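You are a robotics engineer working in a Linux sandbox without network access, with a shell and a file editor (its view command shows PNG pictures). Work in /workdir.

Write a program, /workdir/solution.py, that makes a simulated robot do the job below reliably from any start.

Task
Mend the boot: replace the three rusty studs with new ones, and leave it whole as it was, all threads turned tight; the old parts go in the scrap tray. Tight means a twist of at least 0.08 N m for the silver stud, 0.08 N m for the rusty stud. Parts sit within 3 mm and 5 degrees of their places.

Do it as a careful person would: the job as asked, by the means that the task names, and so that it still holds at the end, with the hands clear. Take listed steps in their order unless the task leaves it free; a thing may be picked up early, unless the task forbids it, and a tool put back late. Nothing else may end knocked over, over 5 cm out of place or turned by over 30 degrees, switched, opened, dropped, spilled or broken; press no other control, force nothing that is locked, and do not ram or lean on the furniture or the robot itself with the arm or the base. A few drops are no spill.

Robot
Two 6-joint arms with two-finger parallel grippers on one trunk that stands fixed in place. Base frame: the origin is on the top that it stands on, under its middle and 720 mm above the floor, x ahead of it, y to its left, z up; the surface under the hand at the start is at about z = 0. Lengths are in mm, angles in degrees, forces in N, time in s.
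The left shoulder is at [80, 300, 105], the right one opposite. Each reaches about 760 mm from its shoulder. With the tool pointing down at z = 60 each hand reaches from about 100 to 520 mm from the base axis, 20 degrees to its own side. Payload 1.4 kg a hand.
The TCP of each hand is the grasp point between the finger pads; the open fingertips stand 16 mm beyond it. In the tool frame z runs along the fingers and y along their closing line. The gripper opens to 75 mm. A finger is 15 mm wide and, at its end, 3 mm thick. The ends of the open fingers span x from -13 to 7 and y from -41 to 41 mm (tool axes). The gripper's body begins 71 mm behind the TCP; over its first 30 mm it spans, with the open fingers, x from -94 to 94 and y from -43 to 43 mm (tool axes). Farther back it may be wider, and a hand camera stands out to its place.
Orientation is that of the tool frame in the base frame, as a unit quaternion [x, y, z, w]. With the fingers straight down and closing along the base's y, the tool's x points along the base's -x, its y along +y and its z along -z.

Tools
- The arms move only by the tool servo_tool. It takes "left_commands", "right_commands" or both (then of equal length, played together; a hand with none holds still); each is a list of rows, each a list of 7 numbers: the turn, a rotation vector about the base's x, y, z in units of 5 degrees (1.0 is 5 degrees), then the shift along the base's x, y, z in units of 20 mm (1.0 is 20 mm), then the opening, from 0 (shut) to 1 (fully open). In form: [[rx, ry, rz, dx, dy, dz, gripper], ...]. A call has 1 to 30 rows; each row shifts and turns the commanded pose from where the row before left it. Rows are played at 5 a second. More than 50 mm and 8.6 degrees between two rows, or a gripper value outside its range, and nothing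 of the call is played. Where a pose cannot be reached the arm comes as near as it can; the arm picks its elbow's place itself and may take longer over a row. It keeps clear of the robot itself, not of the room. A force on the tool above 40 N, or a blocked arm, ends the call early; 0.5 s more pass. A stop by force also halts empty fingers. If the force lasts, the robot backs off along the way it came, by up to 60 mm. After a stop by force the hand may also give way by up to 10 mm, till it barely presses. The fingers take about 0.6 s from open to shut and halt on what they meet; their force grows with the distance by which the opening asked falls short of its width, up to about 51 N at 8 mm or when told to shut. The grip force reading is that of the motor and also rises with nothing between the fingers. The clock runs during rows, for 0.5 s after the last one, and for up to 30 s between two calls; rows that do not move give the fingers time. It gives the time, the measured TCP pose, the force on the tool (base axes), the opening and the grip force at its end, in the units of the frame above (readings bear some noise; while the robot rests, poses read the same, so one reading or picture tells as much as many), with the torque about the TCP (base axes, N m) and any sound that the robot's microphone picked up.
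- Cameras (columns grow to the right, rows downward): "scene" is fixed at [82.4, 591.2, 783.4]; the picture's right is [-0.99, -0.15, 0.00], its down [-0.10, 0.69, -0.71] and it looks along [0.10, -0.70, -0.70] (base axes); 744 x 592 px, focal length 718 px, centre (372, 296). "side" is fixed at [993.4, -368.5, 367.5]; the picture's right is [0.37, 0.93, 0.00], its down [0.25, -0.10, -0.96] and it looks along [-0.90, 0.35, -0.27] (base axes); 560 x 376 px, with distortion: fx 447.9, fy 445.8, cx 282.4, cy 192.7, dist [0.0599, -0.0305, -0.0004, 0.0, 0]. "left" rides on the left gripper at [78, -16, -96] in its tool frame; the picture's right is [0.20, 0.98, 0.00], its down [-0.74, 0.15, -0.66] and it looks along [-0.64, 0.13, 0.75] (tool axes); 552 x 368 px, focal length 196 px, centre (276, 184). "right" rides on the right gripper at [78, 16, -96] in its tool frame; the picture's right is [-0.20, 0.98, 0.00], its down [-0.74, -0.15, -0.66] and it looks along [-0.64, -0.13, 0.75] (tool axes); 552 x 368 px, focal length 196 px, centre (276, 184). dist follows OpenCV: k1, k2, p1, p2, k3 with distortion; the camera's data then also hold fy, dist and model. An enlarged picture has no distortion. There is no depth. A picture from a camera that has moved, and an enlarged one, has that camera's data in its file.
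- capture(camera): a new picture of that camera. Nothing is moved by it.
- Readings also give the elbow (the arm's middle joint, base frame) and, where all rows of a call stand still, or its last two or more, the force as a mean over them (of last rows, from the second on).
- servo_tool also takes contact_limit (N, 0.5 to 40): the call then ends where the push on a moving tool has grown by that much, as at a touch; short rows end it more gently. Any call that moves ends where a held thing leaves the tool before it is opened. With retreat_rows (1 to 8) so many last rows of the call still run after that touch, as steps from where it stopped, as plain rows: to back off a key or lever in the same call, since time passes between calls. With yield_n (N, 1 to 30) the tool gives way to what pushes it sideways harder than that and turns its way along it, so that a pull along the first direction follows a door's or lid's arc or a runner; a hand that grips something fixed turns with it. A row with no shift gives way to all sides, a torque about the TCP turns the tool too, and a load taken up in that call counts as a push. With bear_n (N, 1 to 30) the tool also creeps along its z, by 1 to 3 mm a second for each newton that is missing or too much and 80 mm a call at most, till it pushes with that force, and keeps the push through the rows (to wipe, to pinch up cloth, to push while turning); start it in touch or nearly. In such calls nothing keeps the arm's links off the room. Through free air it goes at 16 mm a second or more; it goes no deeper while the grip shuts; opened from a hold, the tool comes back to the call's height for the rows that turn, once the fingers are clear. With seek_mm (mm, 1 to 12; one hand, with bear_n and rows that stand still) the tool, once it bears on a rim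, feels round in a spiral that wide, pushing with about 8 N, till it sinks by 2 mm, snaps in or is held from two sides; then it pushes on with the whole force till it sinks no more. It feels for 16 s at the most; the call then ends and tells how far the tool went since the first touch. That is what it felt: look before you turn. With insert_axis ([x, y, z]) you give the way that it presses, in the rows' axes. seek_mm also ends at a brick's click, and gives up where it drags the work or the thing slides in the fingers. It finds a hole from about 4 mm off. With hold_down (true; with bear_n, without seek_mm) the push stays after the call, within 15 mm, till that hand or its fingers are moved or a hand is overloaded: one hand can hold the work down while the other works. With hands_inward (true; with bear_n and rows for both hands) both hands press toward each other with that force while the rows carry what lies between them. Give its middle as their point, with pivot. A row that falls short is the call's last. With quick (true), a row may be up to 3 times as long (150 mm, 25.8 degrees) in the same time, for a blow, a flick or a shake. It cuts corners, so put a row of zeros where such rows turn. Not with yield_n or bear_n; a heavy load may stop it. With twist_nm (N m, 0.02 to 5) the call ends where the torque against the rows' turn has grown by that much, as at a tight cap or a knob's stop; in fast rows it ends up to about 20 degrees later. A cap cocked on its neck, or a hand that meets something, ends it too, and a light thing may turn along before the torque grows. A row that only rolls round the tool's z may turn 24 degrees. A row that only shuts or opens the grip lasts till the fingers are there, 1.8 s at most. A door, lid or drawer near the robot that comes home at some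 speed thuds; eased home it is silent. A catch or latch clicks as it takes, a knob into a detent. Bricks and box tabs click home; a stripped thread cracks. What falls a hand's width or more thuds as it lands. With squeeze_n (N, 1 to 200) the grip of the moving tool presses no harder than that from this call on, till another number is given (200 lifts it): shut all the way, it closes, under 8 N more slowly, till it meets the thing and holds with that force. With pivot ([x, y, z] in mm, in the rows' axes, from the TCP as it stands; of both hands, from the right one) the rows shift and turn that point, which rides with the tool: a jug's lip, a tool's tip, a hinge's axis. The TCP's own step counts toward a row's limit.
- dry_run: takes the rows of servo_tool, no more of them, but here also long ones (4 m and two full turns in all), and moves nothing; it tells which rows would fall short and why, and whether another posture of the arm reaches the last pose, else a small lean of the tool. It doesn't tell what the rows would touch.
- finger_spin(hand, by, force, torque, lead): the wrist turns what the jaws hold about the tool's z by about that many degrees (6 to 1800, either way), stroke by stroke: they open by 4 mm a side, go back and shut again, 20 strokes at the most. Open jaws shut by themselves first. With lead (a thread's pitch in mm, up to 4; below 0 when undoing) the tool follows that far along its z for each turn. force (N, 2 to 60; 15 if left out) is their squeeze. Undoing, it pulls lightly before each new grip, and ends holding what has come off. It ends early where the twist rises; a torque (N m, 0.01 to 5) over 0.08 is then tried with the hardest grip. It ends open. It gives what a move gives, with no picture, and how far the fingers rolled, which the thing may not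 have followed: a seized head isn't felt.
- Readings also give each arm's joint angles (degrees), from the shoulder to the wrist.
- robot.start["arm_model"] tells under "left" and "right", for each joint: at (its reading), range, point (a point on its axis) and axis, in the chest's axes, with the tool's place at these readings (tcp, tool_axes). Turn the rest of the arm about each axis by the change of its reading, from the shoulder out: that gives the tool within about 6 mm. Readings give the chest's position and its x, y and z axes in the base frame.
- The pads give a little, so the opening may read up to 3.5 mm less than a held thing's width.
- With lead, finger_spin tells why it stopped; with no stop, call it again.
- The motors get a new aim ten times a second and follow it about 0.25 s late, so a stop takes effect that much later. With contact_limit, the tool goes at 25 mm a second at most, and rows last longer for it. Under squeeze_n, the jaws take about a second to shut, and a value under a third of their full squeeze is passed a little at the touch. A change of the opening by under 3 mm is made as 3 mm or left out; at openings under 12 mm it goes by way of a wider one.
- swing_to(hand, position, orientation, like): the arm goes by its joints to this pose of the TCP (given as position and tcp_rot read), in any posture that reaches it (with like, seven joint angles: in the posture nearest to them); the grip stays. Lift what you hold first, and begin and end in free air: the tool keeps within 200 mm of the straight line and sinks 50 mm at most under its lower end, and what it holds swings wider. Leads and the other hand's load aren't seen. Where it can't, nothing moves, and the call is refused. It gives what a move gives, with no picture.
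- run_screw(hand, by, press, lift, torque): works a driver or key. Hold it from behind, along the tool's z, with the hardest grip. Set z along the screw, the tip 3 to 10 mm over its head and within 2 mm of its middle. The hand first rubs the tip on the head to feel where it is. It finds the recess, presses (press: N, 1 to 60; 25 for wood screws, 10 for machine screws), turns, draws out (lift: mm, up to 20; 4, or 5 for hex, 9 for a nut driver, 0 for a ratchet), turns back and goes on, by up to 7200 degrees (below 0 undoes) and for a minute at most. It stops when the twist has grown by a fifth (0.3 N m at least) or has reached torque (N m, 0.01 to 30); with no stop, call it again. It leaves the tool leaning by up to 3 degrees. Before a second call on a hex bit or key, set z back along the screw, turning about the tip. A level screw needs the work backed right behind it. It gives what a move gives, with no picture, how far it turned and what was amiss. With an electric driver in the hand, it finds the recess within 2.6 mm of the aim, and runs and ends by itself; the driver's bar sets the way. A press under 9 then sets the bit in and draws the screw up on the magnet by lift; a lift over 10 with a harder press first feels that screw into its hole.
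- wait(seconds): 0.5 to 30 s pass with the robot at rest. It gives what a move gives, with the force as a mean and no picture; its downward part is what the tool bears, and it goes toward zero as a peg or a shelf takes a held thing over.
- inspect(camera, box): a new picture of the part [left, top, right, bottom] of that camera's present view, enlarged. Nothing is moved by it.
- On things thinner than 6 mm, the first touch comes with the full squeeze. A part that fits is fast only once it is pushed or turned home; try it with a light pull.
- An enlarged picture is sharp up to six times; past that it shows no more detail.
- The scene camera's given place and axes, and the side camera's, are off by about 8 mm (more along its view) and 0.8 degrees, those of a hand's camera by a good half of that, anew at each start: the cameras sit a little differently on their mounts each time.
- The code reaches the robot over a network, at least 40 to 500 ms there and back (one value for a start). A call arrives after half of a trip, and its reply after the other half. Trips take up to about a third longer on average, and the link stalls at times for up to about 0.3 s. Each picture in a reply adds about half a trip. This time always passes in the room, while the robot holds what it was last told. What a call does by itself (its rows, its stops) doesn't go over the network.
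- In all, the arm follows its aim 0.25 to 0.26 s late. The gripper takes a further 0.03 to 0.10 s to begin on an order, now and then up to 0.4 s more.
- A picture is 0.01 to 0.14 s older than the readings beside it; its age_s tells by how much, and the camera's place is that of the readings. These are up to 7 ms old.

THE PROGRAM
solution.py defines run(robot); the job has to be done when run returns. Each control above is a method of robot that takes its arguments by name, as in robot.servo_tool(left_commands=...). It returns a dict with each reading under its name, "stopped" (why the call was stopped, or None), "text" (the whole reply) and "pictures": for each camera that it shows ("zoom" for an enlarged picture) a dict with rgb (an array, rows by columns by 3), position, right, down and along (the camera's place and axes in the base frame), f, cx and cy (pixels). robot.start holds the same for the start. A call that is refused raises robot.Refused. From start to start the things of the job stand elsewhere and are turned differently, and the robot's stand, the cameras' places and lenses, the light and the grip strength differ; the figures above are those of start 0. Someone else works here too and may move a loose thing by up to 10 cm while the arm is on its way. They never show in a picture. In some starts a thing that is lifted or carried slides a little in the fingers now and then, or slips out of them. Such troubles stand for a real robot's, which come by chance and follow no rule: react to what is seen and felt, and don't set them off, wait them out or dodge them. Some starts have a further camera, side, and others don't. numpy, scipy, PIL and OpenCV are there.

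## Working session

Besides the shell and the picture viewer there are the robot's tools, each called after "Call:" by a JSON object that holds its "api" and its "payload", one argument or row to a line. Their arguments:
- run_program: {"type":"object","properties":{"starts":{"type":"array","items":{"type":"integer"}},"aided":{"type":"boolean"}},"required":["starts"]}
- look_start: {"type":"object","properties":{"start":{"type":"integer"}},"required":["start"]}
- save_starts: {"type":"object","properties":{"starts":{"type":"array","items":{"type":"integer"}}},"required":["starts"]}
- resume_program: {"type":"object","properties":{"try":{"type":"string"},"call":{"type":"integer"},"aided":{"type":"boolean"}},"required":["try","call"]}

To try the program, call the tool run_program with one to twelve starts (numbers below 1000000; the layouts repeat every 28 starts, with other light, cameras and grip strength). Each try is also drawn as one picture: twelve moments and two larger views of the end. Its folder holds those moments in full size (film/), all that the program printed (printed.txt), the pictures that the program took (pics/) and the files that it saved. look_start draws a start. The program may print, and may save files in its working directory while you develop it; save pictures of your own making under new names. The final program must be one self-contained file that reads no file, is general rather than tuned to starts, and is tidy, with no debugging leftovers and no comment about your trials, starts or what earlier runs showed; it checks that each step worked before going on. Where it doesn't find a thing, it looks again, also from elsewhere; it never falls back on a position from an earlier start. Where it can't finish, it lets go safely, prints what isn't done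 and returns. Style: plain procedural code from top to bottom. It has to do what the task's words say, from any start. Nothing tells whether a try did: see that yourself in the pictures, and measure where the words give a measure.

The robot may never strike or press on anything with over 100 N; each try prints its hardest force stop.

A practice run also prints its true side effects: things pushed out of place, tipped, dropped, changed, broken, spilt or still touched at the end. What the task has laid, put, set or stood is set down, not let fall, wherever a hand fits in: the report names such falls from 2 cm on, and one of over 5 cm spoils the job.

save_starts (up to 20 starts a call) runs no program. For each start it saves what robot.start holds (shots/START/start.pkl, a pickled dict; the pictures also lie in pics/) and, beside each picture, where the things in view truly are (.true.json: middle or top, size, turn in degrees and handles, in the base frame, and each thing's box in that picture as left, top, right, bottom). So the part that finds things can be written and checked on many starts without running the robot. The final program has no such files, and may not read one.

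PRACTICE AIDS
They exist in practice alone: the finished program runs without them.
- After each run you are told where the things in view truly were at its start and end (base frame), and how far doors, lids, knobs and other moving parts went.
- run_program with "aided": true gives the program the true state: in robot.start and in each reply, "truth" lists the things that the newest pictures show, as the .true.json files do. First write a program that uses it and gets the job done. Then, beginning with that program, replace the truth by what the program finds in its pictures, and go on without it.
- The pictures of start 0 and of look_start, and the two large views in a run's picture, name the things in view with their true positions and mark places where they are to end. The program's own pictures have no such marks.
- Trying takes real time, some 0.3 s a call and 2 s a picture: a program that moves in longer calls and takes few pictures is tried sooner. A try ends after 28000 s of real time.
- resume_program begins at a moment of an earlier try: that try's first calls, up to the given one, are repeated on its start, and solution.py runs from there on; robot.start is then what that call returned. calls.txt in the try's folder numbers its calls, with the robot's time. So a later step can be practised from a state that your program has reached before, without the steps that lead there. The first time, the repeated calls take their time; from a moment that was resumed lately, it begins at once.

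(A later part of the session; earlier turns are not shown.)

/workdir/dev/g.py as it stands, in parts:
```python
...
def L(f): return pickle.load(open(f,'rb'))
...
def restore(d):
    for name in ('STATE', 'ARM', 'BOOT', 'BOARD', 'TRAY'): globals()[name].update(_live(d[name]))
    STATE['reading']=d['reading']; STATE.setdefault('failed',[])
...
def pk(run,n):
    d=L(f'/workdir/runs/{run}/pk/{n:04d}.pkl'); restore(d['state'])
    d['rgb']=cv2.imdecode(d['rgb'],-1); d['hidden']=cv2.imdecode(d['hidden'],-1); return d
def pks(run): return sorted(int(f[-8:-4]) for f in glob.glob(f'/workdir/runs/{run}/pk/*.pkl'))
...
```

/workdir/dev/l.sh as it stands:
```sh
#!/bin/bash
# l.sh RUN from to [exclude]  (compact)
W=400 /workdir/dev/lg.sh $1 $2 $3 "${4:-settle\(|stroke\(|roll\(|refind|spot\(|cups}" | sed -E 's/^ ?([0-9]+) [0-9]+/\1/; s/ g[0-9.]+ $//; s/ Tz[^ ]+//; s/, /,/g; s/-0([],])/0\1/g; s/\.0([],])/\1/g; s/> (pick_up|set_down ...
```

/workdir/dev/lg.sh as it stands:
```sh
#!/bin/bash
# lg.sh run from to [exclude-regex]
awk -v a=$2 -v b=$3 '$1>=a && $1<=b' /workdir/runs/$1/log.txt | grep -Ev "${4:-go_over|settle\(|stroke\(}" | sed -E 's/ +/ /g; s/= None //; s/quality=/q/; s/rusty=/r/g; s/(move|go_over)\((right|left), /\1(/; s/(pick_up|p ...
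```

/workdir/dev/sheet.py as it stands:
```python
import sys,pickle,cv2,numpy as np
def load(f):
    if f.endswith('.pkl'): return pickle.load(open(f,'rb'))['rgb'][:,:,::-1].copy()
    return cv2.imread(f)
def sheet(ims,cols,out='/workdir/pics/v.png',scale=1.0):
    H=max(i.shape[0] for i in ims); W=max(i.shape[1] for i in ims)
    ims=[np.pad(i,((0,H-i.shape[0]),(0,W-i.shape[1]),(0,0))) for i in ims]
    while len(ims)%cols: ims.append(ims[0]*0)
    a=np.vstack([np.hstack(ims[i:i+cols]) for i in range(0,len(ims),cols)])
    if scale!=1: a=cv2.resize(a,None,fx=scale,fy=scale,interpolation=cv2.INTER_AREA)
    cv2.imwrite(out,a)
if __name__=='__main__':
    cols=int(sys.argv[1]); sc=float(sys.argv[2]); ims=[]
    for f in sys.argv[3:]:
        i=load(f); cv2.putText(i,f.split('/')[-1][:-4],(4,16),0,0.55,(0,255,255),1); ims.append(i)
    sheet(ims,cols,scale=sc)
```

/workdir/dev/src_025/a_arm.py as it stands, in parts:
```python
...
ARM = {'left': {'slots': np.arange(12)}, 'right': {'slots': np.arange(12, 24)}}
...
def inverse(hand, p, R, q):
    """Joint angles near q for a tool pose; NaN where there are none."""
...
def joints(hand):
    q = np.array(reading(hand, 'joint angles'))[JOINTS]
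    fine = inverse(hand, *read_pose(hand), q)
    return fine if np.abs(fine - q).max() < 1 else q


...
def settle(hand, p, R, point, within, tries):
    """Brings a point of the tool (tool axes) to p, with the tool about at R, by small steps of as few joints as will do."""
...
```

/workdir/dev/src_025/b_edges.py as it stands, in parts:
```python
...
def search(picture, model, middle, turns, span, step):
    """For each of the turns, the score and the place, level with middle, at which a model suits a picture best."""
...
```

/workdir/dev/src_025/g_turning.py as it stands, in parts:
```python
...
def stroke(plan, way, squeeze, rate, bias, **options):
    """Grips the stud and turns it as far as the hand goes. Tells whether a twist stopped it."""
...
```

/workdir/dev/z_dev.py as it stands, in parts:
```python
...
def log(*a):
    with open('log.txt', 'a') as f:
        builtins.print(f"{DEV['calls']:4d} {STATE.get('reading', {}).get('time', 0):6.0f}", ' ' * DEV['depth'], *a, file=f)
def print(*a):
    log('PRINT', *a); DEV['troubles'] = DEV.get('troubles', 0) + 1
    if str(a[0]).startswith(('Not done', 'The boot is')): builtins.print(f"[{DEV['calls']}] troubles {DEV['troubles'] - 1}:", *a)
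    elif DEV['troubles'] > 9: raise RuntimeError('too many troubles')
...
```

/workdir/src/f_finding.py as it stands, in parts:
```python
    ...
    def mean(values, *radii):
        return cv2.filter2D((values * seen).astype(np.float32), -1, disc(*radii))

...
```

```bash
cd /workdir/dev && cat > t73.py <<'E'
from g import *
import re
for run in sorted(glob.glob('/workdir/runs/027_start*')):
    run=run.split('/')[-1]; txt=open(f'/workdir/runs/{run}/log.txt').read().split('\n'); seg=None; out=[]
    for l in txt:
        m=re.search(r'> (unscrew|screw_in)\((\d)\)',l)
        if m: seg=[m[1],m[2],[],[]]; out.append(seg)
        if seg and 'settle(' in l and '1.30, 2' in l:
            m=re.search(r'settle\((\w+), (\[.*?\]), <y(-?\d+) z(\[.*?\])>.*-> . (\[.*?\]) <y-?\d+ z(\[.*?\])',l)
            e=np.array(eval(m[5]))+13*np.array(eval(m[6]))-np.array(eval(m[2])); seg[2].append(e); seg[3].append(m[1][0])
    print(run[-2:],' | '.join(f"{s[0][:2]}{s[1]}{s[3][0]} n{len(s[2])} z{np.mean(s[2],0)[2]:.1f}/{np.min(s[2],0)[2]:.1f} xy{np.hypot(*np.array(s[2]).T[:2]).max():.1f}" for s in out if s[2]))
run='027_start73'
for n in pks(run):
    if 560<n<720 or 1000<n<1040:
        d=pk(run,n); h=d['hand']; a=ARM[h]; q=joints(h); print(n,h[0],'q',q.round(),'lag',(inverse(h,*a['aim'],q)-q).round(1),'sag',a['sag'].round(1))
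E
python t73.py
```

```text
69 un0l n14 z-0.0/-1.0 xy1.3 | un3r n12 z0.2/-0.9 xy1.7 | un4r n9 z-0.1/-1.8 xy1.4 | sc0l n13 z-0.3/-1.4 xy1.8 | sc3r n13 z0.1/-1.0 xy1.7 | sc4r n10 z-0.2/-1.3 xy1.7
70 un0l n20 z0.1/-1.0 xy1.3 | un3r n9 z0.0/-1.1 xy1.3 | un4r n13 z0.0/-1.8 xy1.5 | sc0l n19 z0.0/-1.0 xy1.5 | sc3r n13 z-0.1/-0.8 xy2.0 | sc4r n13 z0.0/-0.9 xy2.3
71 un0l n20 z-0.1/-1.3 xy1.2 | un3r n12 z-0.3/-1.2 xy1.8 | un4r n12 z-0.2/-1.3 xy1.9 | sc0l n19 z-0.0/-1.3 xy1.5 | sc3r n13 z0.2/-0.7 xy1.2 | sc4r n10 z-0.2/-1.7 xy1.7
72 un0l n13 z0.1/-0.8 xy1.5 | un3r n12 z0.1/-1.0 xy1.2 | un4r n12 z-0.1/-0.7 xy1.2 | sc0l n13 z-0.1/-0.5 xy1.1 | sc3r n13 z-0.8/-1.9 xy2.8 | sc4r n10 z-0.1/-1.2 xy1.2
73 un0r n37 z0.0/-2.9 xy2.2 | un3r n10 z-0.7/-1.7 xy1.3 | un4r n12 z-0.5/-1.9 xy1.5 | sc0r n14 z-4.3/-6.1 xy5.9 | sc0r n24 z0.1/-2.0 xy2.1 | sc3r n10 z-0.1/-0.8 xy1.3 | sc4r n14 z-0.4/-2.2 xy1.6
74 un0l n14 z-0.1/-1.9 xy2.0 | un3r n12 z-0.2/-1.1 xy1.3 | un4r n36 z0.1/-1.3 xy1.4 | sc0l n13 z0.0/-0.7 xy1.3 | sc3r n13 z0.1/-0.4 xy1.2 | sc4r n36 z-0.0/-0.6 xy2.1
75 un0l n14 z-0.1/-1.0 xy1.5 | un3r n12 z-0.0/-0.8 xy1.3 | un4r n18 z0.1/-0.8 xy1.2 | sc0l n10 z-0.3/-0.7 xy1.2 | sc3r n13 z-0.1/-0.8 xy1.2 | sc4r n19 z0.2/-0.6 xy1.0
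76 un0l n11 z-0.3/-1.2 xy1.4 | un0l n4 z-0.1/-0.7 xy1.0 | un3r n12 z-0.2/-1.0 xy1.1 | un4r n9 z0.2/-1.1 xy2.0 | sc0l n13 z0.1/-0.6 xy0.9
77 un0l n15 z-0.2/-1.2 xy1.3 | un3l n14 z-0.1/-0.9 xy1.2 | un4r n18 z0.2/-0.5 xy2.4 | sc0l n13 z0.1/-0.6 xy1.2 | sc3r n19 z-0.1/-1.0 xy1.4 | sc4r n19 z-0.0/-1.1 xy1.6
84 un0l n14 z-0.2/-0.9 xy1.2 | un3r n9 z-0.1/-0.8 xy1.3 | un4r n9 z-0.0/-1.0 xy1.3 | sc0l n13 z0.1/-0.8 xy1.6 | sc3r n10 z0.1/-0.8 xy1.3 | sc4r n10 z-0.2/-0.8 xy1.0
85 un0l n14 z-0.2/-1.4 xy1.0 | un3l n14 z-0.1/-0.8 xy1.3 | un3l n1 z-0.1/-0.1 xy0.9 | un3l n3 z-0.2/-0.4 xy1.2 | un4r n18 z0.1/-0.7 xy1.2 | sc0l n13 z0.0/-0.6 xy1.2 | sc3l n13 z0.3/-0.4 xy1.4 | sc4r n20 z-0.1/-2.0 xy3.4
89 un0l n21 z-0.1/-0.7 xy1.2 | un3r n12 z-0.2/-1.0 xy1.4 | un4r n9 z-0.0/-1.6 xy1.5 | sc0l n19 z-0.2/-1.1 xy1.5 | sc3r n10 z-1.5/-4.4 xy3.5 | sc3r n4 z-0.3/-0.8 xy1.5
564 r q [ 86.  23.  73.  80.  82. -49.] lag [ 0.5 -0.5 -2.2  2.3 -0.8 -0.5] sag [ 0.2  0.1 -1.2  1.2 -0.4 -0.2]
571 r q [ 87.  24.  72.  80.  82. -47.] lag [ 0.3 -0.4 -2.   2.6 -0.7 -0.5] sag [ 0.3  0.2 -1.2  1.2 -0.3 -0.1]
582 r q [ 87.  24.  72.  80.  82. -47.] lag [ 0.5 -0.6 -1.6  2.3 -0.5 -0.6] sag [ 0.3  0.  -1.2  1.2 -0.1 -0.2]
589 r q [ 87.  23.  72.  80.  82. -47.] lag [ 0.5 -0.4 -2.1  2.4 -0.6 -0.3] sag [ 0.3  0.1 -1.2  1.2 -0.1 -0.1]
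596 r q [ 86.  24.  72.  80.  82. -47.] lag [ 0.7 -0.5 -1.7  2.1 -0.6 -0.4] sag [ 0.5  0.1 -1.2  1.2 -0.1 -0. ]
603 r q [ 87.  24.  72.  80.  82. -47.] lag [ 0.5 -0.7 -1.7  2.3 -0.6 -0.6] sag [ 0.4 -0.  -1.2  1.2 -0.2 -0.2]
610 r q [ 87.  23.  72.  80.  82. -47.] lag [ 0.4 -0.5 -2.   2.4 -0.7 -0.6] sag [ 0.3 -0.1 -1.2  1.2 -0.2 -0.2]
617 r q [ 87.  24.  72.  80.  82. -47.] lag [ 0.3 -0.6 -1.9  2.5 -0.8 -0.5] sag [ 0.2  0.  -1.2  1.2 -0.4 -0.2]
624 r q [ 87.  24.  72.  80.  82. -47.] lag [ 0.5 -0.7 -1.6  2.1 -0.6 -0.2] sag [ 0.2 -0.1 -1.2  1.2 -0.3  0. ]
631 r q [ 87.  24.  72.  80.  82. -47.] lag [ 0.5 -0.7 -1.8  2.4 -0.7 -0.4] sag [ 0.2 -0.1 -1.2  1.2 -0.2 -0. ]
637 r q [84. 21. 64. 87. 86. -1.] lag [-0.2 -0.6 -0.   0.2  0.6  0.7] sag [ 0.  -0.2 -0.6  0.7  0.1  0.3]
640 r q [ 85.  25.  62.  87.  83. -28.] lag [ 0.3  1.1 -1.1  0.1 -0.4 -0.4] sag [ 0.   0.4 -0.6  0.7  0.1  0. ]
641 r q [ 85.  25.  62.  87.  83. -28.] lag [ 0.3  1.1 -1.1  0.1 -0.4 -0.4] sag [ 0.   0.4 -0.6  0.7  0.1  0. ]
645 r q [ 87.  25.  69.  82.  82. -46.] lag [-0.2 -1.   0.   0.7 -0.7 -0.9] sag [-0.2 -0.3 -0.6  0.4 -0.2 -0.5]
652 r q [ 87.  24.  71.  81.  82. -48.] lag [ 0.2 -0.8  0.   0.6 -0.3 -0.4] sag [-0.1 -0.3 -0.5  0.2 -0.  -0.3]
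659 r q [ 87.  24.  71.  81.  82. -47.] lag [ 0.2 -0.7  0.1  0.8 -0.4 -0.2] sag [-0.1 -0.2 -0.5  0.2 -0.   0. ]
664 r q [ 87.  24.  70.  81.  82. -47.] lag [ 0.1 -1.   0.6  0.5 -0.4 -0.4] sag [-0.1 -0.4  0.   0.1  0.  -0. ]
671 r q [ 87.  23.  71.  80.  82. -47.] lag [ 0.2 -0.7 -0.2  0.9 -0.4 -0.3] sag [-0.1 -0.2 -0.5  0.3  0.1  0. ]
676 r q [ 87.  24.  71.  81.  82. -46.] lag [ 0.3 -0.8  0.2  0.5 -0.5 -0.6] sag [ 0.  -0.2 -0.4  0.2 -0.1 -0.2]
682 r q [ 87.  24.  71.  80.  82. -47.] lag [ 0.2 -1.1  0.4  0.7 -0.3 -0.5] sag [ 0.  -0.4 -0.2  0.1  0.  -0.1]
688 r q [ 87.  24.  71.  81.  82. -47.] lag [ 0.3 -1.   0.6  0.2 -0.4 -0.2] sag [ 0.  -0.3 -0.  -0.1  0.  -0. ]
695 r q [ 87.  24.  71.  80.  82. -47.] lag [ 0.3 -1.3  1.   0.2 -0.5 -0.4] sag [ 0.  -0.6  0.4 -0.2 -0.   0. ]
701 r q [ 87.  23.  72.  80.  82. -46.] lag [ 0.1 -1.1  0.5  0.5 -0.6 -0.6] sag [-0.1 -0.5  0.  -0.1 -0.1 -0.2]
708 r q [ 87.  23.  72.  80.  82. -47.] lag [ 0.3 -0.6 -0.1  0.6 -0.4 -0.3] sag [-0.  -0.3 -0.4 -0.  -0.  -0. ]
713 r q [ 87.  23.  72.  80.  82. -47.] lag [ 0.2 -0.8  0.   0.5 -0.4 -0.5] sag [-0.  -0.2 -0.5 -0.   0.  -0.1]
718 r q [ 87.  24.  71.  80.  82. -47.] lag [ 0.  -1.   0.4  0.6 -0.6 -0.7] sag [-0.1 -0.4 -0.2  0.1 -0.1 -0.3]
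1003 r q [ 72. -15. 103.  86.  87.   1.] lag [-0.3  0.4 -0.3  0.4 -0.5 -0.1] sag [ 0.  -0.2  0.1 -0.  -0.   0.3]
1006 r q [ 73.  -6. 101.  86.  87.  -4.] lag [-0.1  0.5 -0.6 -0.5 -0.7 -0.4] sag [-0.2 -0.2  0.   0.  -0.3  0. ]
1007 r q [ 73.  -6. 101.  86.  87.  -4.] lag [-0.1  0.5 -0.6 -0.5 -0.7 -0.4] sag [-0.2 -0.2  0.   0.  -0.3  0. ]
1011 r q [ 84. -17. 115.  82.  86. -89.] lag [ 0.3 -0.7  0.9  0.4 -0.5 -0. ] sag [ 0.1 -0.1  0.4 -0.1 -0.2  0.2]
1016 r q [ 83. -12. 112.  81.  87. -59.] lag [ 0.5 -0.6  0.7  0.4 -0.3 -0. ] sag [ 0.2 -0.1  0.3 -0.2 -0.2  0.3]
1021 r q [ 83. -12. 112.  81.  87. -59.] lag [ 0.3 -0.4  0.4  0.5 -0.4  0. ] sag [ 0.1  0.1  0.1 -0.1 -0.2  0.3]
1028 r q [ 83. -12. 112.  81.  87. -59.] lag [ 0.5 -0.6  0.7  0.5 -0.4  0.3] sag [ 0.2  0.   0.1 -0.1 -0.2  0.5]
1033 r q [ 83. -12. 112.  81.  87. -59.] lag [ 0.3 -0.8  0.6  0.5 -0.3 -0.1] sag [ 0.1 -0.1  0.  -0.1 -0.2  0.3]
1039 r q [ 83. -12. 112.  81.  87. -59.] lag [ 0.5 -0.9  1.   0.2 -0.3  0.1] sag [ 0.2 -0.3  0.4 -0.2 -0.2  0.5]
```

```bash
cd /workdir/dev && cat > t74.py <<'E'
from g import *
import sys
for run in sorted(glob.glob('/workdir/runs/02[57]_start*')):
    run=run.split('/')[-1]; prev={'left':0,'right':0}; s=''
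    for n in pks(run):
        d=L(f'/workdir/runs/{run}/pk/{n:04d}.pkl'); restore(d['state']); h=d['hand']; a=ARM[h]; q=joints(h); lag=inverse(h,*a['aim'],q)-q
        m=np.abs(lag).max()
        if m>1.6: s+=f' {n}{h[0]}:{m:.1f}'
    print(run,s[:260])
E
python t74.py; W=170 ./l.sh 027_start73 508 564 "refind|spot\(|cups"
```

```text
025_start58  101r:1.7 124r:1.8 339r:1.7 797r:1.9
025_start59  362r:1.7 363r:1.7 644r:2.0
025_start60  478l:1.6
025_start62  107r:2.5 108r:2.5 111r:2.6 134r:1.6 402r:1.6 403r:1.6 568r:3.8 569r:3.8 578r:1.9 579r:1.9 795r:1.8
025_start63  360r:1.9 463l:1.7 603r:2.6 630r:1.8 631r:1.8 763r:2.0 764r:2.0
025_start64  133l:1.9 134l:1.9 614r:1.6 646r:2.7 647r:2.7 670r:2.9 678r:2.6 683r:2.5 690r:2.3 697r:2.8 704r:2.4 711r:2.5 718r:2.6 725r:2.4 732r:2.4 739r:2.2 746r:2.3 752r:2.3 759r:2.0 766r:2.3 773r:2.0 780r:2.6 791r:2.1 797r:2.4
025_start65  234r:1.7 235r:1.7 291r:1.8 292r:1.8 305r:1.8 348r:2.5 349r:2.5 498r:1.6 500r:2.7 501r:2.7 523r:2.4 526r:2.3 527r:2.3 531r:1.7 538r:1.6 570r:1.7 584r:1.8 597r:1.7
025_start66  10r:2.2 97r:1.8 98r:1.8 124r:1.7 127r:2.4 128r:2.4 454r:1.7 455r:1.7 457r:1.7 458r:1.7 469r:1.7 484r:1.9 486r:1.6 494r:2.8 495r:2.8 503r:2.2 504r:2.2 518r:2.4 521r:3.6 522r:3.6
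025_start67  100r:2.3 101r:2.3
025_start68  10r:2.7 110r:2.5 111r:2.5 204r:1.8 238r:1.7 247r:1.7 465r:3.4 466r:3.4 468r:1.9 469r:1.9 484r:1.7 485r:1.7 603r:2.0 675r:2.1 676r:2.1 714r:1.6 839r:1.9 840r:1.9
025_start79  8r:1.7 585r:2.3 586r:2.3 608r:2.0 611r:3.1 612r:3.1 738r:2.3 739r:2.3 758r:1.7 759r:1.7 760r:1.7 761r:1.7 772r:2.5 773r:2.5 774r:2.5 775r:2.5 776r:2.5 777r:2.5 778r:2.5 779r:2.5 780r:2.5 796r:1.7 797r:1.7 799r:2.4 800r:2.4 801r:2.4 802r:2.4 835r:5.1 836r:5.1 
025_start81  362r:1.8
027_start69  343r:2.0 345r:2.1 376r:1.7 377r:1.7 494r:2.3 495r:2.3 508r:1.8 510r:1.9 516r:1.9 518r:1.7 519r:1.7 528r:2.0 533r:2.3 566r:1.8 569r:2.3 570r:2.3
027_start70  149r:1.6 291r:1.6 310r:1.7 326r:1.6 335r:2.7 382r:1.6 390r:2.4 391r:2.4 414l:1.7 545r:1.9 547r:3.1 557r:1.7 598r:2.6 600r:1.8 609r:1.7 624r:1.6 626r:2.1 635r:2.0 636r:2.0 676r:1.7 681r:1.7 691r:1.6 701r:1.6 718r:1.8 723r:1.8 789r:2.1 790r:2.1 806r:1.8 807r:1.
027_start71  137r:2.3 138r:2.3 374r:1.9 375r:1.9 451r:1.7 454r:2.2 455r:2.2 654r:2.3 655r:2.3 676r:1.9 679r:1.9 680r:1.9 844r:1.8
027_start72  136r:1.6 328r:1.6 541r:3.3 543r:3.0 552r:2.6 554r:2.1 555r:2.1 578r:2.4 603r:1.8 615r:1.8 622r:2.0 629r:1.9 636r:1.7 643r:1.6 650r:1.7 657r:1.9 739r:2.1 740r:2.1 742r:4.2 743r:4.2 752r:2.5 753r:2.5 755r:2.7 756r:2.7 758r:3.0 759r:3.0 768r:2.7 769r:2.7 771r:2.
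027_start73  276r:2.0 294r:1.6 328r:1.7 333r:1.8 341r:1.6 349r:1.7 350r:1.7 368r:2.0 369r:2.0 373r:1.8 379r:2.2 384r:1.8 389r:1.8 394r:1.9 400r:1.8 407r:1.9 418r:1.6 425r:2.1 432r:1.9 441r:2.0 447r:2.8 448r:2.8 462r:2.0 464r:1.8 465r:1.8 467r:2.2 468r:2.2 482r:2.4 484r:1.
027_start74  230r:1.9 231r:1.9 658r:1.7 660r:1.7 669r:2.2 670r:2.2 691r:2.2 975r:1.6 1010r:1.7 1015r:1.8 1026r:1.6 1033r:1.7 1038r:1.8 1043r:1.7
027_start75  421r:2.1 422r:2.1 553r:2.0 555r:1.7 565r:1.8 566r:1.8 592r:1.8 593r:1.8
027_start76  123r:2.2 124r:2.2 252r:1.9 253r:1.9 513r:1.7 514r:1.7 515r:1.7 517r:1.9 518r:1.9 532r:1.7 533r:1.7
027_start77  546r:1.9 547r:1.9
027_start84  495r:2.0 496r:2.0 524r:1.7 525r:1.7 540r:2.0 541r:2.0 561r:1.7 562r:1.7 574r:1.7 588r:1.6 606r:1.7
027_start85  144l:1.7 168l:1.7 209l:1.7 238l:1.8 584r:2.5 585r:2.5 612r:1.7 614r:2.1 623r:1.8 738r:1.9 739r:1.9 740r:1.9 742r:2.2 743r:2.2 746r:2.1 748r:2.5 773r:2.5 775r:3.3 784r:3.0 792r:1.7 793r:1.7 804r:1.6 805r:1.6 810r:3.6 811r:3.6 820r:2.6 823r:3.0 825r:2.7 834r:2.
027_start89  530r:5.5 531r:5.5 533r:1.7 534r:1.7 535r:1.7 536r:1.7 537r:1.7 538r:1.7 539r:1.7 570r:2.1 572r:1.7 578r:2.0 580r:2.6 581r:2.6 603r:2.7 606r:2.2 607r:2.2 672r:1.7 767r:2.1 768r:2.1 770r:1.7 771r:1.7 772r:1.7 773r:1.7 774r:1.7 775r:1.7 776r:1.7 777r:1.7 965r:3.
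508 shut(right,25) = 18.40 -> r [268.5,-341.7,30] <y-140 z[0.55,0.47,-0.69]> F[0.7,-0.4,2.5] w18.4
509 move([268.5,-341.7,54],<y-140 z[0.55,0.47,-0.69]>) -> r [270.2,-343.5,52.6] <y-140 z[0.55,0.46,-0.69]> F[0.7,0.9,-1] w18.4
510 measure_held() = pic ([1.1,-0.1,10.7],<y1 z[-0.75,0.01,-0.66]>) world ([276.7,-338,45.9],<y-139 z[-0.76,-0.65,-0.08]>)TRUE silver [271,-333,48] yaw-50.0 tilt90 z[40,5
510 plan_standing(0) = <y-264 z[-0.08,0.75,-0.66]> 
510 > stand_in_hole(0)
511 go_over([99.7,42.6,181],<y83 z[0,0,-1]>) -> r [99.3,40.7,183.8] <y83 z[0.02,0.18,-0.98]> F[-0.9,-2.6,-2] w18.4
513 measure_held() = pic ([0.7,0,11],<y1 z[-0.73,0,-0.68]>) world ([98.3,41.7,173.1],<y81 z[0.09,0.59,0.8]>)TRUE silver [92,47,175] yaw172.0 tilt35 z[160,190] 
513 plan_standing(0) = <y88 z[0.02,0.73,-0.68]> 
514 go_over([103.1,55.3,160.5],<y88 z[0.02,0.73,-0.68]>) -> r [104.7,54.6,155.1] <y88 z[0.03,0.72,-0.69]> F[0.1,3,2.3] w18.4
515 measure_held() = pic ([1.1,0,10.7],<y1 z[-0.74,0.01,-0.68]>) world ([104.9,61.5,146.9],<y86 z[0,0.03,1]>)TRUE silver [98,64,147] yaw178.0 tilt1 z[135,160] 
517 move([103.1,56.1,144.5],<y87 z[0.03,0.74,-0.68]>) -> r [104.3,55.3,141.5] <y87 z[0.03,0.74,-0.68]> F[0.6,1.9,0.7] w18.4
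518 measure_held() = pic ([0.9,0,10.9],<y1 z[-0.74,0,-0.67]>) world ([104.5,62.7,133.4],<y86 z[0.01,0.01,1]>)TRUE silver [99,68,136] yaw178.0 tilt2 z[123,149] 
520 move([102.4,55.4,137.5],<y87 z[0.03,0.74,-0.67]>) -> r [104.1,53.3,133.5] <y88 z[0.03,0.73,-0.68]> F[0.7,3.4,1.6] w18.4
521 measure_held() = pic ([2.2,0.1,9.5],<y0 z[-0.74,0.02,-0.68]>) world ([104.2,58.9,125.4],<y86 z[-0.02,0,1]>)TRUE silver [99,66,127] yaw177.0 tilt2 z[114,139] 
525 settle(right,[102.1,62.9,116.5],<y87 z[0.03,0.74,-0.67]>,[9.9,-0.1,16.6],1.00,3) -> r [100.5,55.3,133.1] <y88 z[0.02,0.74,-0.67]> F[-1,-4,0.5] w17.6
526 move([101.8,57.2,130],<y87 z[0.03,0.74,-0.67]>) -> r [100.2,55.4,132.7] <y88 z[0.03,0.74,-0.68]> F[0.8,-4.6,6.6] w17.6
527 move([102,61.2,130],<y87 z[0.03,0.74,-0.67]>) -> r [100.8,55.7,132.8] <y87 z[0.03,0.74,-0.68]> F[-1.2,-9.5,3] w17.6
528 move([101.6,52.2,130],<y87 z[0.03,0.74,-0.67]>) -> r [101.8,55,133.1] <y87 z[0.03,0.75,-0.66]> F[-0.3,2.6,3.2] w17.6
529 move([102,62.2,130],<y87 z[0.03,0.74,-0.67]>) -> r [100.4,55.7,132.8] <y87 z[0.03,0.74,-0.68]> F[-0.8,-8.3,3.3] w17.6
530 move([101.1,55.4,131.4],<y87 z[0.03,0.74,-0.67]>) -> r [101,55.4,133.2] <y87 z[0.03,0.75,-0.66]> F[0.2,3.9,-0.2] w18.0
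531 measure_held() = pic ([2,0.1,11],<y-9 z[-0.77,0,-0.64]>) world ([101.2,62.4,124.3],<y-258 z[0,0.04,1]>)TRUE silver [95,67,126] yaw-168.0 tilt0 z[114,138] 
534 move([101.5,55.1,159],<y87 z[0.04,0.74,-0.67]>) -> r [101.3,54.3,154.3] <y87 z[0.04,0.74,-0.67]> F[0.6,-0.5,-1.8] w28.8
534 > screw_in(0)
534 > begin_strokes(0)
535 go_over([99.1,42.9,181],<y83 z[0,0,-1]>) -> r [99.5,45.1,179.4] <y84 z[0.03,0.16,-0.99]> F[0.3,-3.1,-1.6] w28.8
538 move([102.1,61.4,160.9],<y-252 z[-0.03,0.1,-0.99]>) -> r [103,64.1,156.4] <y-252 z[-0.01,0.12,-0.99]> F[-0.1,-5.2,-2.2] w32.0
540 seated_stud(right,0,2.75) = {out=5.99 flats=70.67} TRUE silver [95,67,126] yaw-168.0 tilt0 z[114,138] 
541 move([101.2,61,134.9],<y-252 z[-0.03,0.1,-0.99]>) -> r [100.4,59.4,127.3] <y-251 z[-0.03,0.08,-1]> F[0.6,3.2,1.7] w32.0
541 < begin_strokes = {hand=right k=0 lean=6 least=73.45 greatest=143.45 merit=42.70 yaw=108.45 out=5.99 flats=70.67} 
543 roll(plan,130.67,20) = False -> r [100.4,59.9,130] <y-229 z[-0.07,0.07,-0.99]> F[1,3.9,2.2] w32.0
546 settle(right,[100.7,62.3,122],<y-229 z[-0.07,0.08,-0.99]>,[0,0,13],1.30,2) -> r [100.6,60.2,130.6] <y-229 z[-0.07,0.07,-1]> F[1.3,0.8,-0.8] w32.0
547 shut(right,20) = 16.40 -> r [101.2,61.5,131.6] <y-230 z[-0.07,0.08,-0.99]> F[0.7,0.9,-0.1] w16.4
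548 roll(plan,73.45,12,-1.50) = False -> r [101.9,61.4,131.5] <y74 z[0.04,0.11,-0.99]> F[1.3,2.9,1.7] w16.4
548 stroke(plan,-1,20,12,-1.50) = False out5.83 TRUE silver [95,67,126] yaw136.0 tilt0 z[114,138] 
550 roll(plan,133.81,20) = False -> r [99.6,60.5,129.5] <y-226 z[-0.07,0.06,-1]> F[0.2,2.4,1.1] w31.2
552 settle(right,[100.4,62.1,122],<y-226 z[-0.07,0.08,-0.99]>,[0,0,13],1.30,2) -> r [100.8,60.3,134.7] <y-226 z[-0.07,0.08,-0.99]> F[0.8,1.5,0.7] w31.2
553 shut(right,20) = 16.40 -> r [101.8,61.7,134.8] <y-226 z[-0.07,0.08,-0.99]> F[0.5,0.7,-0.5] w16.4
554 roll(plan,73.45,12,-1.50) = False -> r [101.4,61.8,134.4] <y74 z[0.04,0.12,-0.99]> F[1.4,0,0.3] w16.4
554 stroke(plan,-1,20,12,-1.50) = False out5.67 TRUE silver [95,67,126] yaw76.0 tilt0 z[113,138] 
556 roll(plan,134.40,20) = False -> r [101.4,58.8,130.2] <y-226 z[-0.07,0.07,-1]> F[0.7,3.6,0.8] w31.2
559 settle(right,[100.3,62.4,122],<y-226 z[-0.07,0.07,-0.99]>,[0,0,13],1.30,2) -> r [101.3,58.5,130.3] <y-226 z[-0.07,0.07,-1]> F[0.3,0.8,-0.2] w31.2
560 shut(right,20) = 16.40 -> r [100.7,61.3,131.2] <y-226 z[-0.07,0.08,-0.99]> F[0,1.4,-1.8] w16.4
561 roll(plan,73.45,12,-1.50) = False -> r [97.7,62.9,130.7] <y74 z[0.03,0.11,-0.99]> F[0.9,4.7,3] w16.4
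561 stroke(plan,-1,20,12,-1.50) = False out5.50 TRUE silver [90,70,125] yaw17.0 tilt0 z[113,138] 
563 roll(plan,134.29,20) = False -> r [101.4,58.4,129.3] <y-226 z[-0.07,0.06,-1]> F[-0.4,4.7,1.2] w31.2
```

```bash
cd /workdir && W=175 dev/l.sh 027_start72 86 140 "refind|spot\(|cups|settle|roll\(|go_over|TRUE none|plan_grip"; echo; W=175 dev/l.sh 027_start76 68 125 "refind|spot\(|cups|settle|roll\(|go_over"; grep -h "comes_out" runs/02[57]_start*/log.txt | awk '{print $5}' | sort | uniq -c
```

```text
88 shut(left,35) = 16.10 -> l [156.2,115.7,134.6] <y-145 z[-0.08,-0.06,-0.99]> F[0.5,-1.6,0.4] w16.1
89 stroke(plan,1,35,12,0.50) = False out6.83 TRUE rusty [143,110,129] yaw-84.0 tilt0 z[116,141] 
91 move([154.8,114.6,156.9],<y36 z[0.08,0.06,-0.99]>) -> l [154.1,114.1,158.1] <y36 z[0.1,0.02,-1]> F[0.4,-1.4,0.2] w31.1
91 > draw_out(0)
95 seated_stud(right,0,5.50) TRUE rusty [168,114,119] yaw-125.0 tilt150 z[103,135] 
99 move([154,111.6,149.2],<y-253 z[-0.08,0.25,-0.97]>) -> r [153.9,112.9,146.4] <y-253 z[-0.08,0.24,-0.97]> F[2.1,4.5,2.3] w30.7
101 move([153.6,111.7,137.2],<y-253 z[-0.08,0.25,-0.97]>) -> r [152.4,111.8,141.8] <y-253 z[-0.07,0.26,-0.96]> F[1.1,4,2.1] w30.7
104 shut(right,30) = 0.00 -> r [153.5,111.7,140.3] <y-252 z[-0.08,0.26,-0.96]> F[-0.1,-0.2,0.4] w0.0
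104 PRINT take_out: the old stud did not come out
105 > take_out(0)
105 > unscrew(0)
105 > begin_strokes(0)
110 move([152.4,116.2,160.9],<y-58 z[0.05,-0.09,-0.99]>) -> l [152.6,115.7,160.1] <y-58 z[0.06,-0.08,-0.99]> F[-1.1,-0.7,2.2] w31.1
112 seated_stud(left,0,2.75) TRUE rusty [162,120,116] yaw-130.0 tilt99 z[106,126] 
112 > gather_scrap(1)
112 > view_tray()
115 < view_tray = () 
115 > find_loose()
122 lying_stud = {p=[168.3,123.8,115.4] R=<y-43 z[0.73,-0.67,-0.13]> q0.56 high=-0.61 rTrue} TRUE rusty [162,120,116] yaw-130.0 tilt99 z[106,126] 
125 lying_stud = {p=[167.9,123,117.7] R=<y-40 z[0.76,-0.64,-0.14]> q0.53 high=1.66 rTrue} TRUE rusty [162,120,116] yaw-130.0 tilt99 z[106,126] 
125 < find_loose = {p=[167.9,123,117.7] R=<y-40 z[0.76,-0.64,-0.14]> q0.53 high=1.66 rTrue drift=[0,0,1.7]} 
125 > pick_up
128 lying_stud = {p=[169.1,124.9,118.5] R=<y-41 z[0.75,-0.65,-0.14]> q0.51 high=2.49 rTrue} TRUE rusty [162,120,116] yaw-130.0 tilt99 z[106,126] 
129 move([170.1,120.7,150.6],<y4 z[-0.01,0.21,-0.98]>) -> r [169.4,119.9,149.5] <y4 z[-0.02,0.2,-0.98]> F[1.2,5.2,2.2] w36.0
130 lying_stud = {p=[169.1,124.6,118.1] R=<y-41 z[0.74,-0.65,-0.14]> q0.57 high=2.00 rTrue} TRUE rusty [162,120,116] yaw-130.0 tilt99 z[106,126] 
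132 move([170.1,120.4,144.1],<y4 z[-0.01,0.21,-0.98]>) -> r [169.5,120.5,143.6] <y4 z[-0.02,0.21,-0.98]> F[1.6,3.7,1.6] w36.0
133 move([170.1,120.4,130.1],<y4 z[-0.01,0.21,-0.98]>) -> r [168.6,120.1,130.5] <y4 z[-0.02,0.21,-0.98]> F[1.5,4,0.5] w36.0
134 shut(right,25) = 21.50 -> r [169.1,120.4,130] <y4 z[-0.01,0.21,-0.98]> F[0.2,1,-0.3] w21.5
135 move([169.1,120.4,154],<y4 z[-0.01,0.21,-0.98]>) -> r [168.3,119.7,158.1] <y4 z[-0.01,0.22,-0.97]> F[-1.5,-2.8,-2] w21.5
136 measure_held() = pic ([0,1.6,13.6],<y46 z[-0.69,-0.72,-0.02]>) world ([168.1,124.3,145.2],<y-42 z[0.74,-0.66,-0.14]>)TRUE rusty [162,120,145] yaw-131.0 tilt99 z[135,155] 
136 > put_in_tray()
136 > view_tray()
138 < view_tray = () 
139 measure_held() = pic ([-0.2,1.7,14],<y46 z[-0.7,-0.72,-0.01]>) world ([403.4,-303.9,166.4],<y-48 z[0.67,-0.73,0.1]>)TRUE rusty [401,-304,171] yaw-137.0 tilt85 z[161,181] 

68 shut(left,35) = 16.30 -> l [202.1,141.7,133.8] <y-118 z[-0.05,-0.09,-0.99]> F[-0.1,-1.6,1] w16.3
69 stroke(plan,1,35,12,0.50) = False out6.57 TRUE rusty [197,143,125] yaw123.0 tilt0 z[112,137] 
73 shut(left,35) = 16.30 -> l [201.8,140.9,134.1] <y-118 z[-0.05,-0.09,-0.99]> F[1.9,-1.6,1.4] w16.3
74 stroke(plan,1,35,12,0.50) = False out7.07 TRUE rusty [197,143,125] yaw-57.0 tilt0 z[113,138] 
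76 move([200.6,139.2,156.9],<y62 z[0.05,0.09,-0.99]>) -> l [200.5,138.4,155.6] <y62 z[0.06,0.09,-0.99]> F[-1.2,1.3,-2.8] w31.2
76 > draw_out(0)
80 seated_stud(right,0,5.50) = {out=4.73 flats=62.07} TRUE rusty [197,143,125] yaw-57.0 tilt0 z[113,138] 
84 move([200.6,138.4,149],<y62 z[0.16,0.3,-0.94]>) -> r [200.7,139.7,155.6] <y62 z[0.16,0.32,-0.93]> F[1,3.2,1.5] w31.2
86 move([200.7,138.6,137],<y62 z[0.16,0.3,-0.94]>) -> r [202,136.9,138.1] <y62 z[0.16,0.31,-0.94]> F[1,5.9,2.8] w31.2
89 shut(right,30) = 16.00 -> r [200.6,137.9,137.7] <y62 z[0.16,0.31,-0.94]> F[-0.5,-2.3,0.3] w16.0
90 move([200.6,137.9,143.7],<y62 z[0.16,0.31,-0.94]>) -> r [201.2,137.8,138.1] <y62 z[0.16,0.3,-0.94]> F[-2,-2.6,-3.4] w16.0
91 move([200.6,137.9,137.7],<y62 z[0.16,0.31,-0.94]>) -> r [199.9,138,138.4] <y62 z[0.16,0.31,-0.94]> F[1.7,4.7,1.9] w16.0
91 comes_out(0) = False -> r [199.9,138,138.4] <y62 z[0.16,0.31,-0.94]> F[1.7,4.7,1.9] w16.0
91 PRINT take_out: the old stud did not come out
92 > take_out(0)
92 > unscrew(0)
92 > begin_strokes(0)
97 move([201.1,144.2,160.9],<y-48 z[0.07,-0.08,-0.99]>) -> l [200.7,144.9,162.1] <y-48 z[0.07,-0.08,-0.99]> F[-1.4,-0.8,1.9] w31.2
99 seated_stud(left,0,2.75) = {out=5.52 flats=60.23} TRUE rusty [197,143,125] yaw-57.0 tilt0 z[113,138] 
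100 move([200.5,144.1,134.9],<y-48 z[0.07,-0.08,-0.99]>) -> l [200.4,143.7,135.5] <y-48 z[0.07,-0.08,-0.99]> F[1,-1.4,1.1] w31.2
100 < begin_strokes = {hand=left k=0 lean=6 least=-157.83 greatest=62.17 merit=164.20 yaw=-47.83 out=5.52 flats=60.23} 
106 shut(left,35) = 16.30 -> l [200.9,144.3,135] <y-120 z[-0.05,-0.09,-0.99]> F[-0.1,-1.7,1] w16.3
107 stroke(plan,1,35,12,0.50) = False out6.02 TRUE rusty [197,143,126] yaw123.0 tilt0 z[113,138] 
112 shut(left,35) = 16.30 -> l [201.4,144.3,134.1] <y-118 z[-0.05,-0.09,-0.99]> F[-1.5,1.3,0.4] w16.3
113 stroke(plan,1,35,12,0.50) = False out6.52 TRUE rusty [199,142,130] yaw-57.0 tilt1 z[117,142] 
117 shut(left,35) = 16.30 -> l [200.1,143.4,135.4] <y-118 z[-0.05,-0.1,-0.99]> F[2,-0.9,2.3] w16.3
118 stroke(plan,1,35,12,0.50) = False out7.02 TRUE rusty [197,143,127] yaw123.0 tilt1 z[114,139] 
120 move([199.5,142.3,156.9],<y62 z[0.05,0.09,-0.99]>) -> l [199.8,142.3,155.6] <y62 z[0.06,0.09,-0.99]> F[-2,2.3,-2.7] w31.2
120 > draw_out(0)
124 seated_stud(right,0,5.50) = {out=5.44 flats=62.29} TRUE rusty [197,143,126] yaw123.0 tilt0 z[114,138] 
    115 False
     71 True
```

```bash
cd /workdir/dev && cat > t75.py <<'E'
import re,glob
for f in sorted(glob.glob('/workdir/runs/02[57]_start*/log.txt')):
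    s=''; on=False
    for l in open(f):
        if '> unscrew' in l: on=True; o0=None; tr=[]; hand=''
        if on and '< begin_strokes' in l: o0=float(re.search(r'out=(-?[\d.]+)',l)[1]); hand=re.search(r'hand=(\w)',l)[1]
        if on and 'stroke(plan' in l:
            m=re.search(r'out(-?[\d.]+) TRUE.*z\[([\d.]+)',l)
            if m: tr.append((float(m[1])-o0,float(m[2])-108))
        if on and ('comes_out' in l and 'True' in l or '> draw_out' in l or 'PRINT' in l):
            on=False
            if tr: s+=f" | {hand} o0={o0:.1f} "+' '.join(f'{a:.1f}:{b:.0f}' for a,b in tr[-3:])
        if 'did not come' in l: s+=' FAIL'
    print(f.split('/')[3][-2:],s)
E
python t75.py
```

```text
58  | l o0=-0.2 6.1:6 6.6:7 7.1:6 | r o0=0.1 5.1:5 5.6:6 6.1:6 | r o0=0.2 4.6:5 5.3:5 6.0:7
59  | l o0=0.2 5.8:6 6.3:6 6.8:6 | l o0=0.3 5.6:5 6.1:6 6.6:6 | r o0=0.0 4.6:4 5.2:5 5.9:6
60  | l o0=0.5 5.4:5 5.9:6 6.4:6 | l o0=-0.1 6.0:6 6.5:6 7.0:7 | r o0=-0.2 5.0:5 5.5:5 6.0:7
62  | l o0=0.2 5.6:5 6.1:8 6.6:6 | l o0=0.3 5.6:5 6.1:6 6.6:6 | r o0=0.2 4.6:5 5.3:5 5.9:7
63  | l o0=0.4 5.4:5 5.9:8 6.4:5 | l o0=0.3 6.0:7 6.5:6 7.0:6 | r o0=0.1 5.0:5 5.5:5 6.0:6
64  | l o0=0.2 6.0:6 6.5:7 7.1:8 | l o0=-0.5 6.7:6 7.0:1 7.3:1 | r o0=0.1 5.3:5 5.7:6 6.0:6
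65  | l o0=0.4 5.5:5 6.0:8 6.5:8 | r o0=0.2 5.0:5 5.5:5 6.0:6 | r o0=-0.5 4.6:4 5.2:5 5.9:7
66  | l o0=-0.1 6.0:6 6.7:8 7.3:7 | r o0=0.2 5.0:5 5.5:5 6.0:8 | r o0=-0.5 4.5:4 5.2:5 5.9:7
67  | l o0=-0.0 5.9:6 6.4:6 6.9:6 | l o0=0.3 5.3:5 5.9:6 6.6:6 | l o0=0.3 5.2:5 5.9:6 6.5:6
68  | l o0=-0.1 6.4:6 6.9:6 7.4:6 | r o0=0.4 5.2:5 5.6:5 5.9:7 | r o0=0.1 4.5:4 5.2:5 5.9:7
79  | l o0=0.2 6.1:6 6.6:7 7.1:6 | r o0=0.4 4.5:4 5.2:5 5.9:8 | r o0=-0.2 4.5:4 5.2:5 5.9:7
81  | r o0=0.3 4.9:5 5.4:5 5.9:6 | r o0=0.2 4.6:5 5.2:5 5.9:6 | r o0=-2.1 6.0:6 6.6:7 7.1:6
69  | l o0=0.5 5.6:5 6.1:6 6.6:7 | r o0=0.3 5.0:5 5.5:5 6.0:6 | r o0=-0.1 4.6:4 5.2:5 5.9:8
70  | l o0=0.5 5.7:6 6.0:7 6.4:7 | r o0=0.3 4.6:5 5.3:5 6.0:6 | r o0=0.3 5.0:5 5.5:5 6.0:6
71  | l o0=0.7 5.8:6 6.1:6 6.5:6 | r o0=0.2 5.0:5 5.5:5 6.0:6 | r o0=-0.5 5.0:5 5.5:5 6.0:6
72  | l o0=0.8 5.0:5 5.5:5 6.0:8 FAIL | r o0=0.6 5.0:5 5.5:5 6.0:6 | r o0=-0.1 5.0:5 5.5:5 6.0:7
73  | r o0=0.2 5.6:6 5.8:6 6.0:6 | r o0=-0.4 4.6:4 5.2:5 5.9:6 | r o0=-0.3 5.0:5 5.5:5 6.0:6
74  | l o0=0.4 5.5:5 6.0:8 6.5:7 | r o0=0.0 5.1:5 5.6:6 6.1:6 | r o0=0.1 5.6:5 5.7:6 5.9:6
75  | l o0=0.3 5.6:5 6.1:6 6.6:6 | r o0=-0.1 5.1:5 5.6:6 6.1:6 | r o0=0.2 5.4:5 5.7:6 6.1:6
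76  | l o0=2.0 4.1:4 4.6:4 5.1:5 FAIL | l o0=5.5 0.5:5 1.0:9 1.5:6 | r o0=0.2 5.1:5 5.6:5 6.1:7 | r o0=-0.4 4.6:5 5.3:5 6.0:6
77  | l o0=0.3 5.6:5 6.1:7 6.6:7 | l o0=0.4 5.5:5 6.0:6 6.5:6 | r o0=0.3 5.4:5 5.7:6 6.1:6
84  | l o0=0.6 5.4:5 5.9:6 6.4:6 | r o0=0.1 4.6:5 5.3:5 5.9:7 | r o0=-0.2 4.6:4 5.3:5 5.9:7
85  | l o0=0.5 5.6:5 6.1:8 6.6:7 | l o0=0.3 5.6:5 6.1:6 6.6:6 FAIL | l o0=6.2 0.6:6 1.1:6 | r o0=0.0 5.4:5 5.7:6 6.0:6
89  | l o0=0.4 5.9:6 6.3:7 6.6:7 | r o0=0.2 5.0:5 5.5:5 6.0:7 | r o0=-0.2 4.6:4 5.2:5 5.9:7
```

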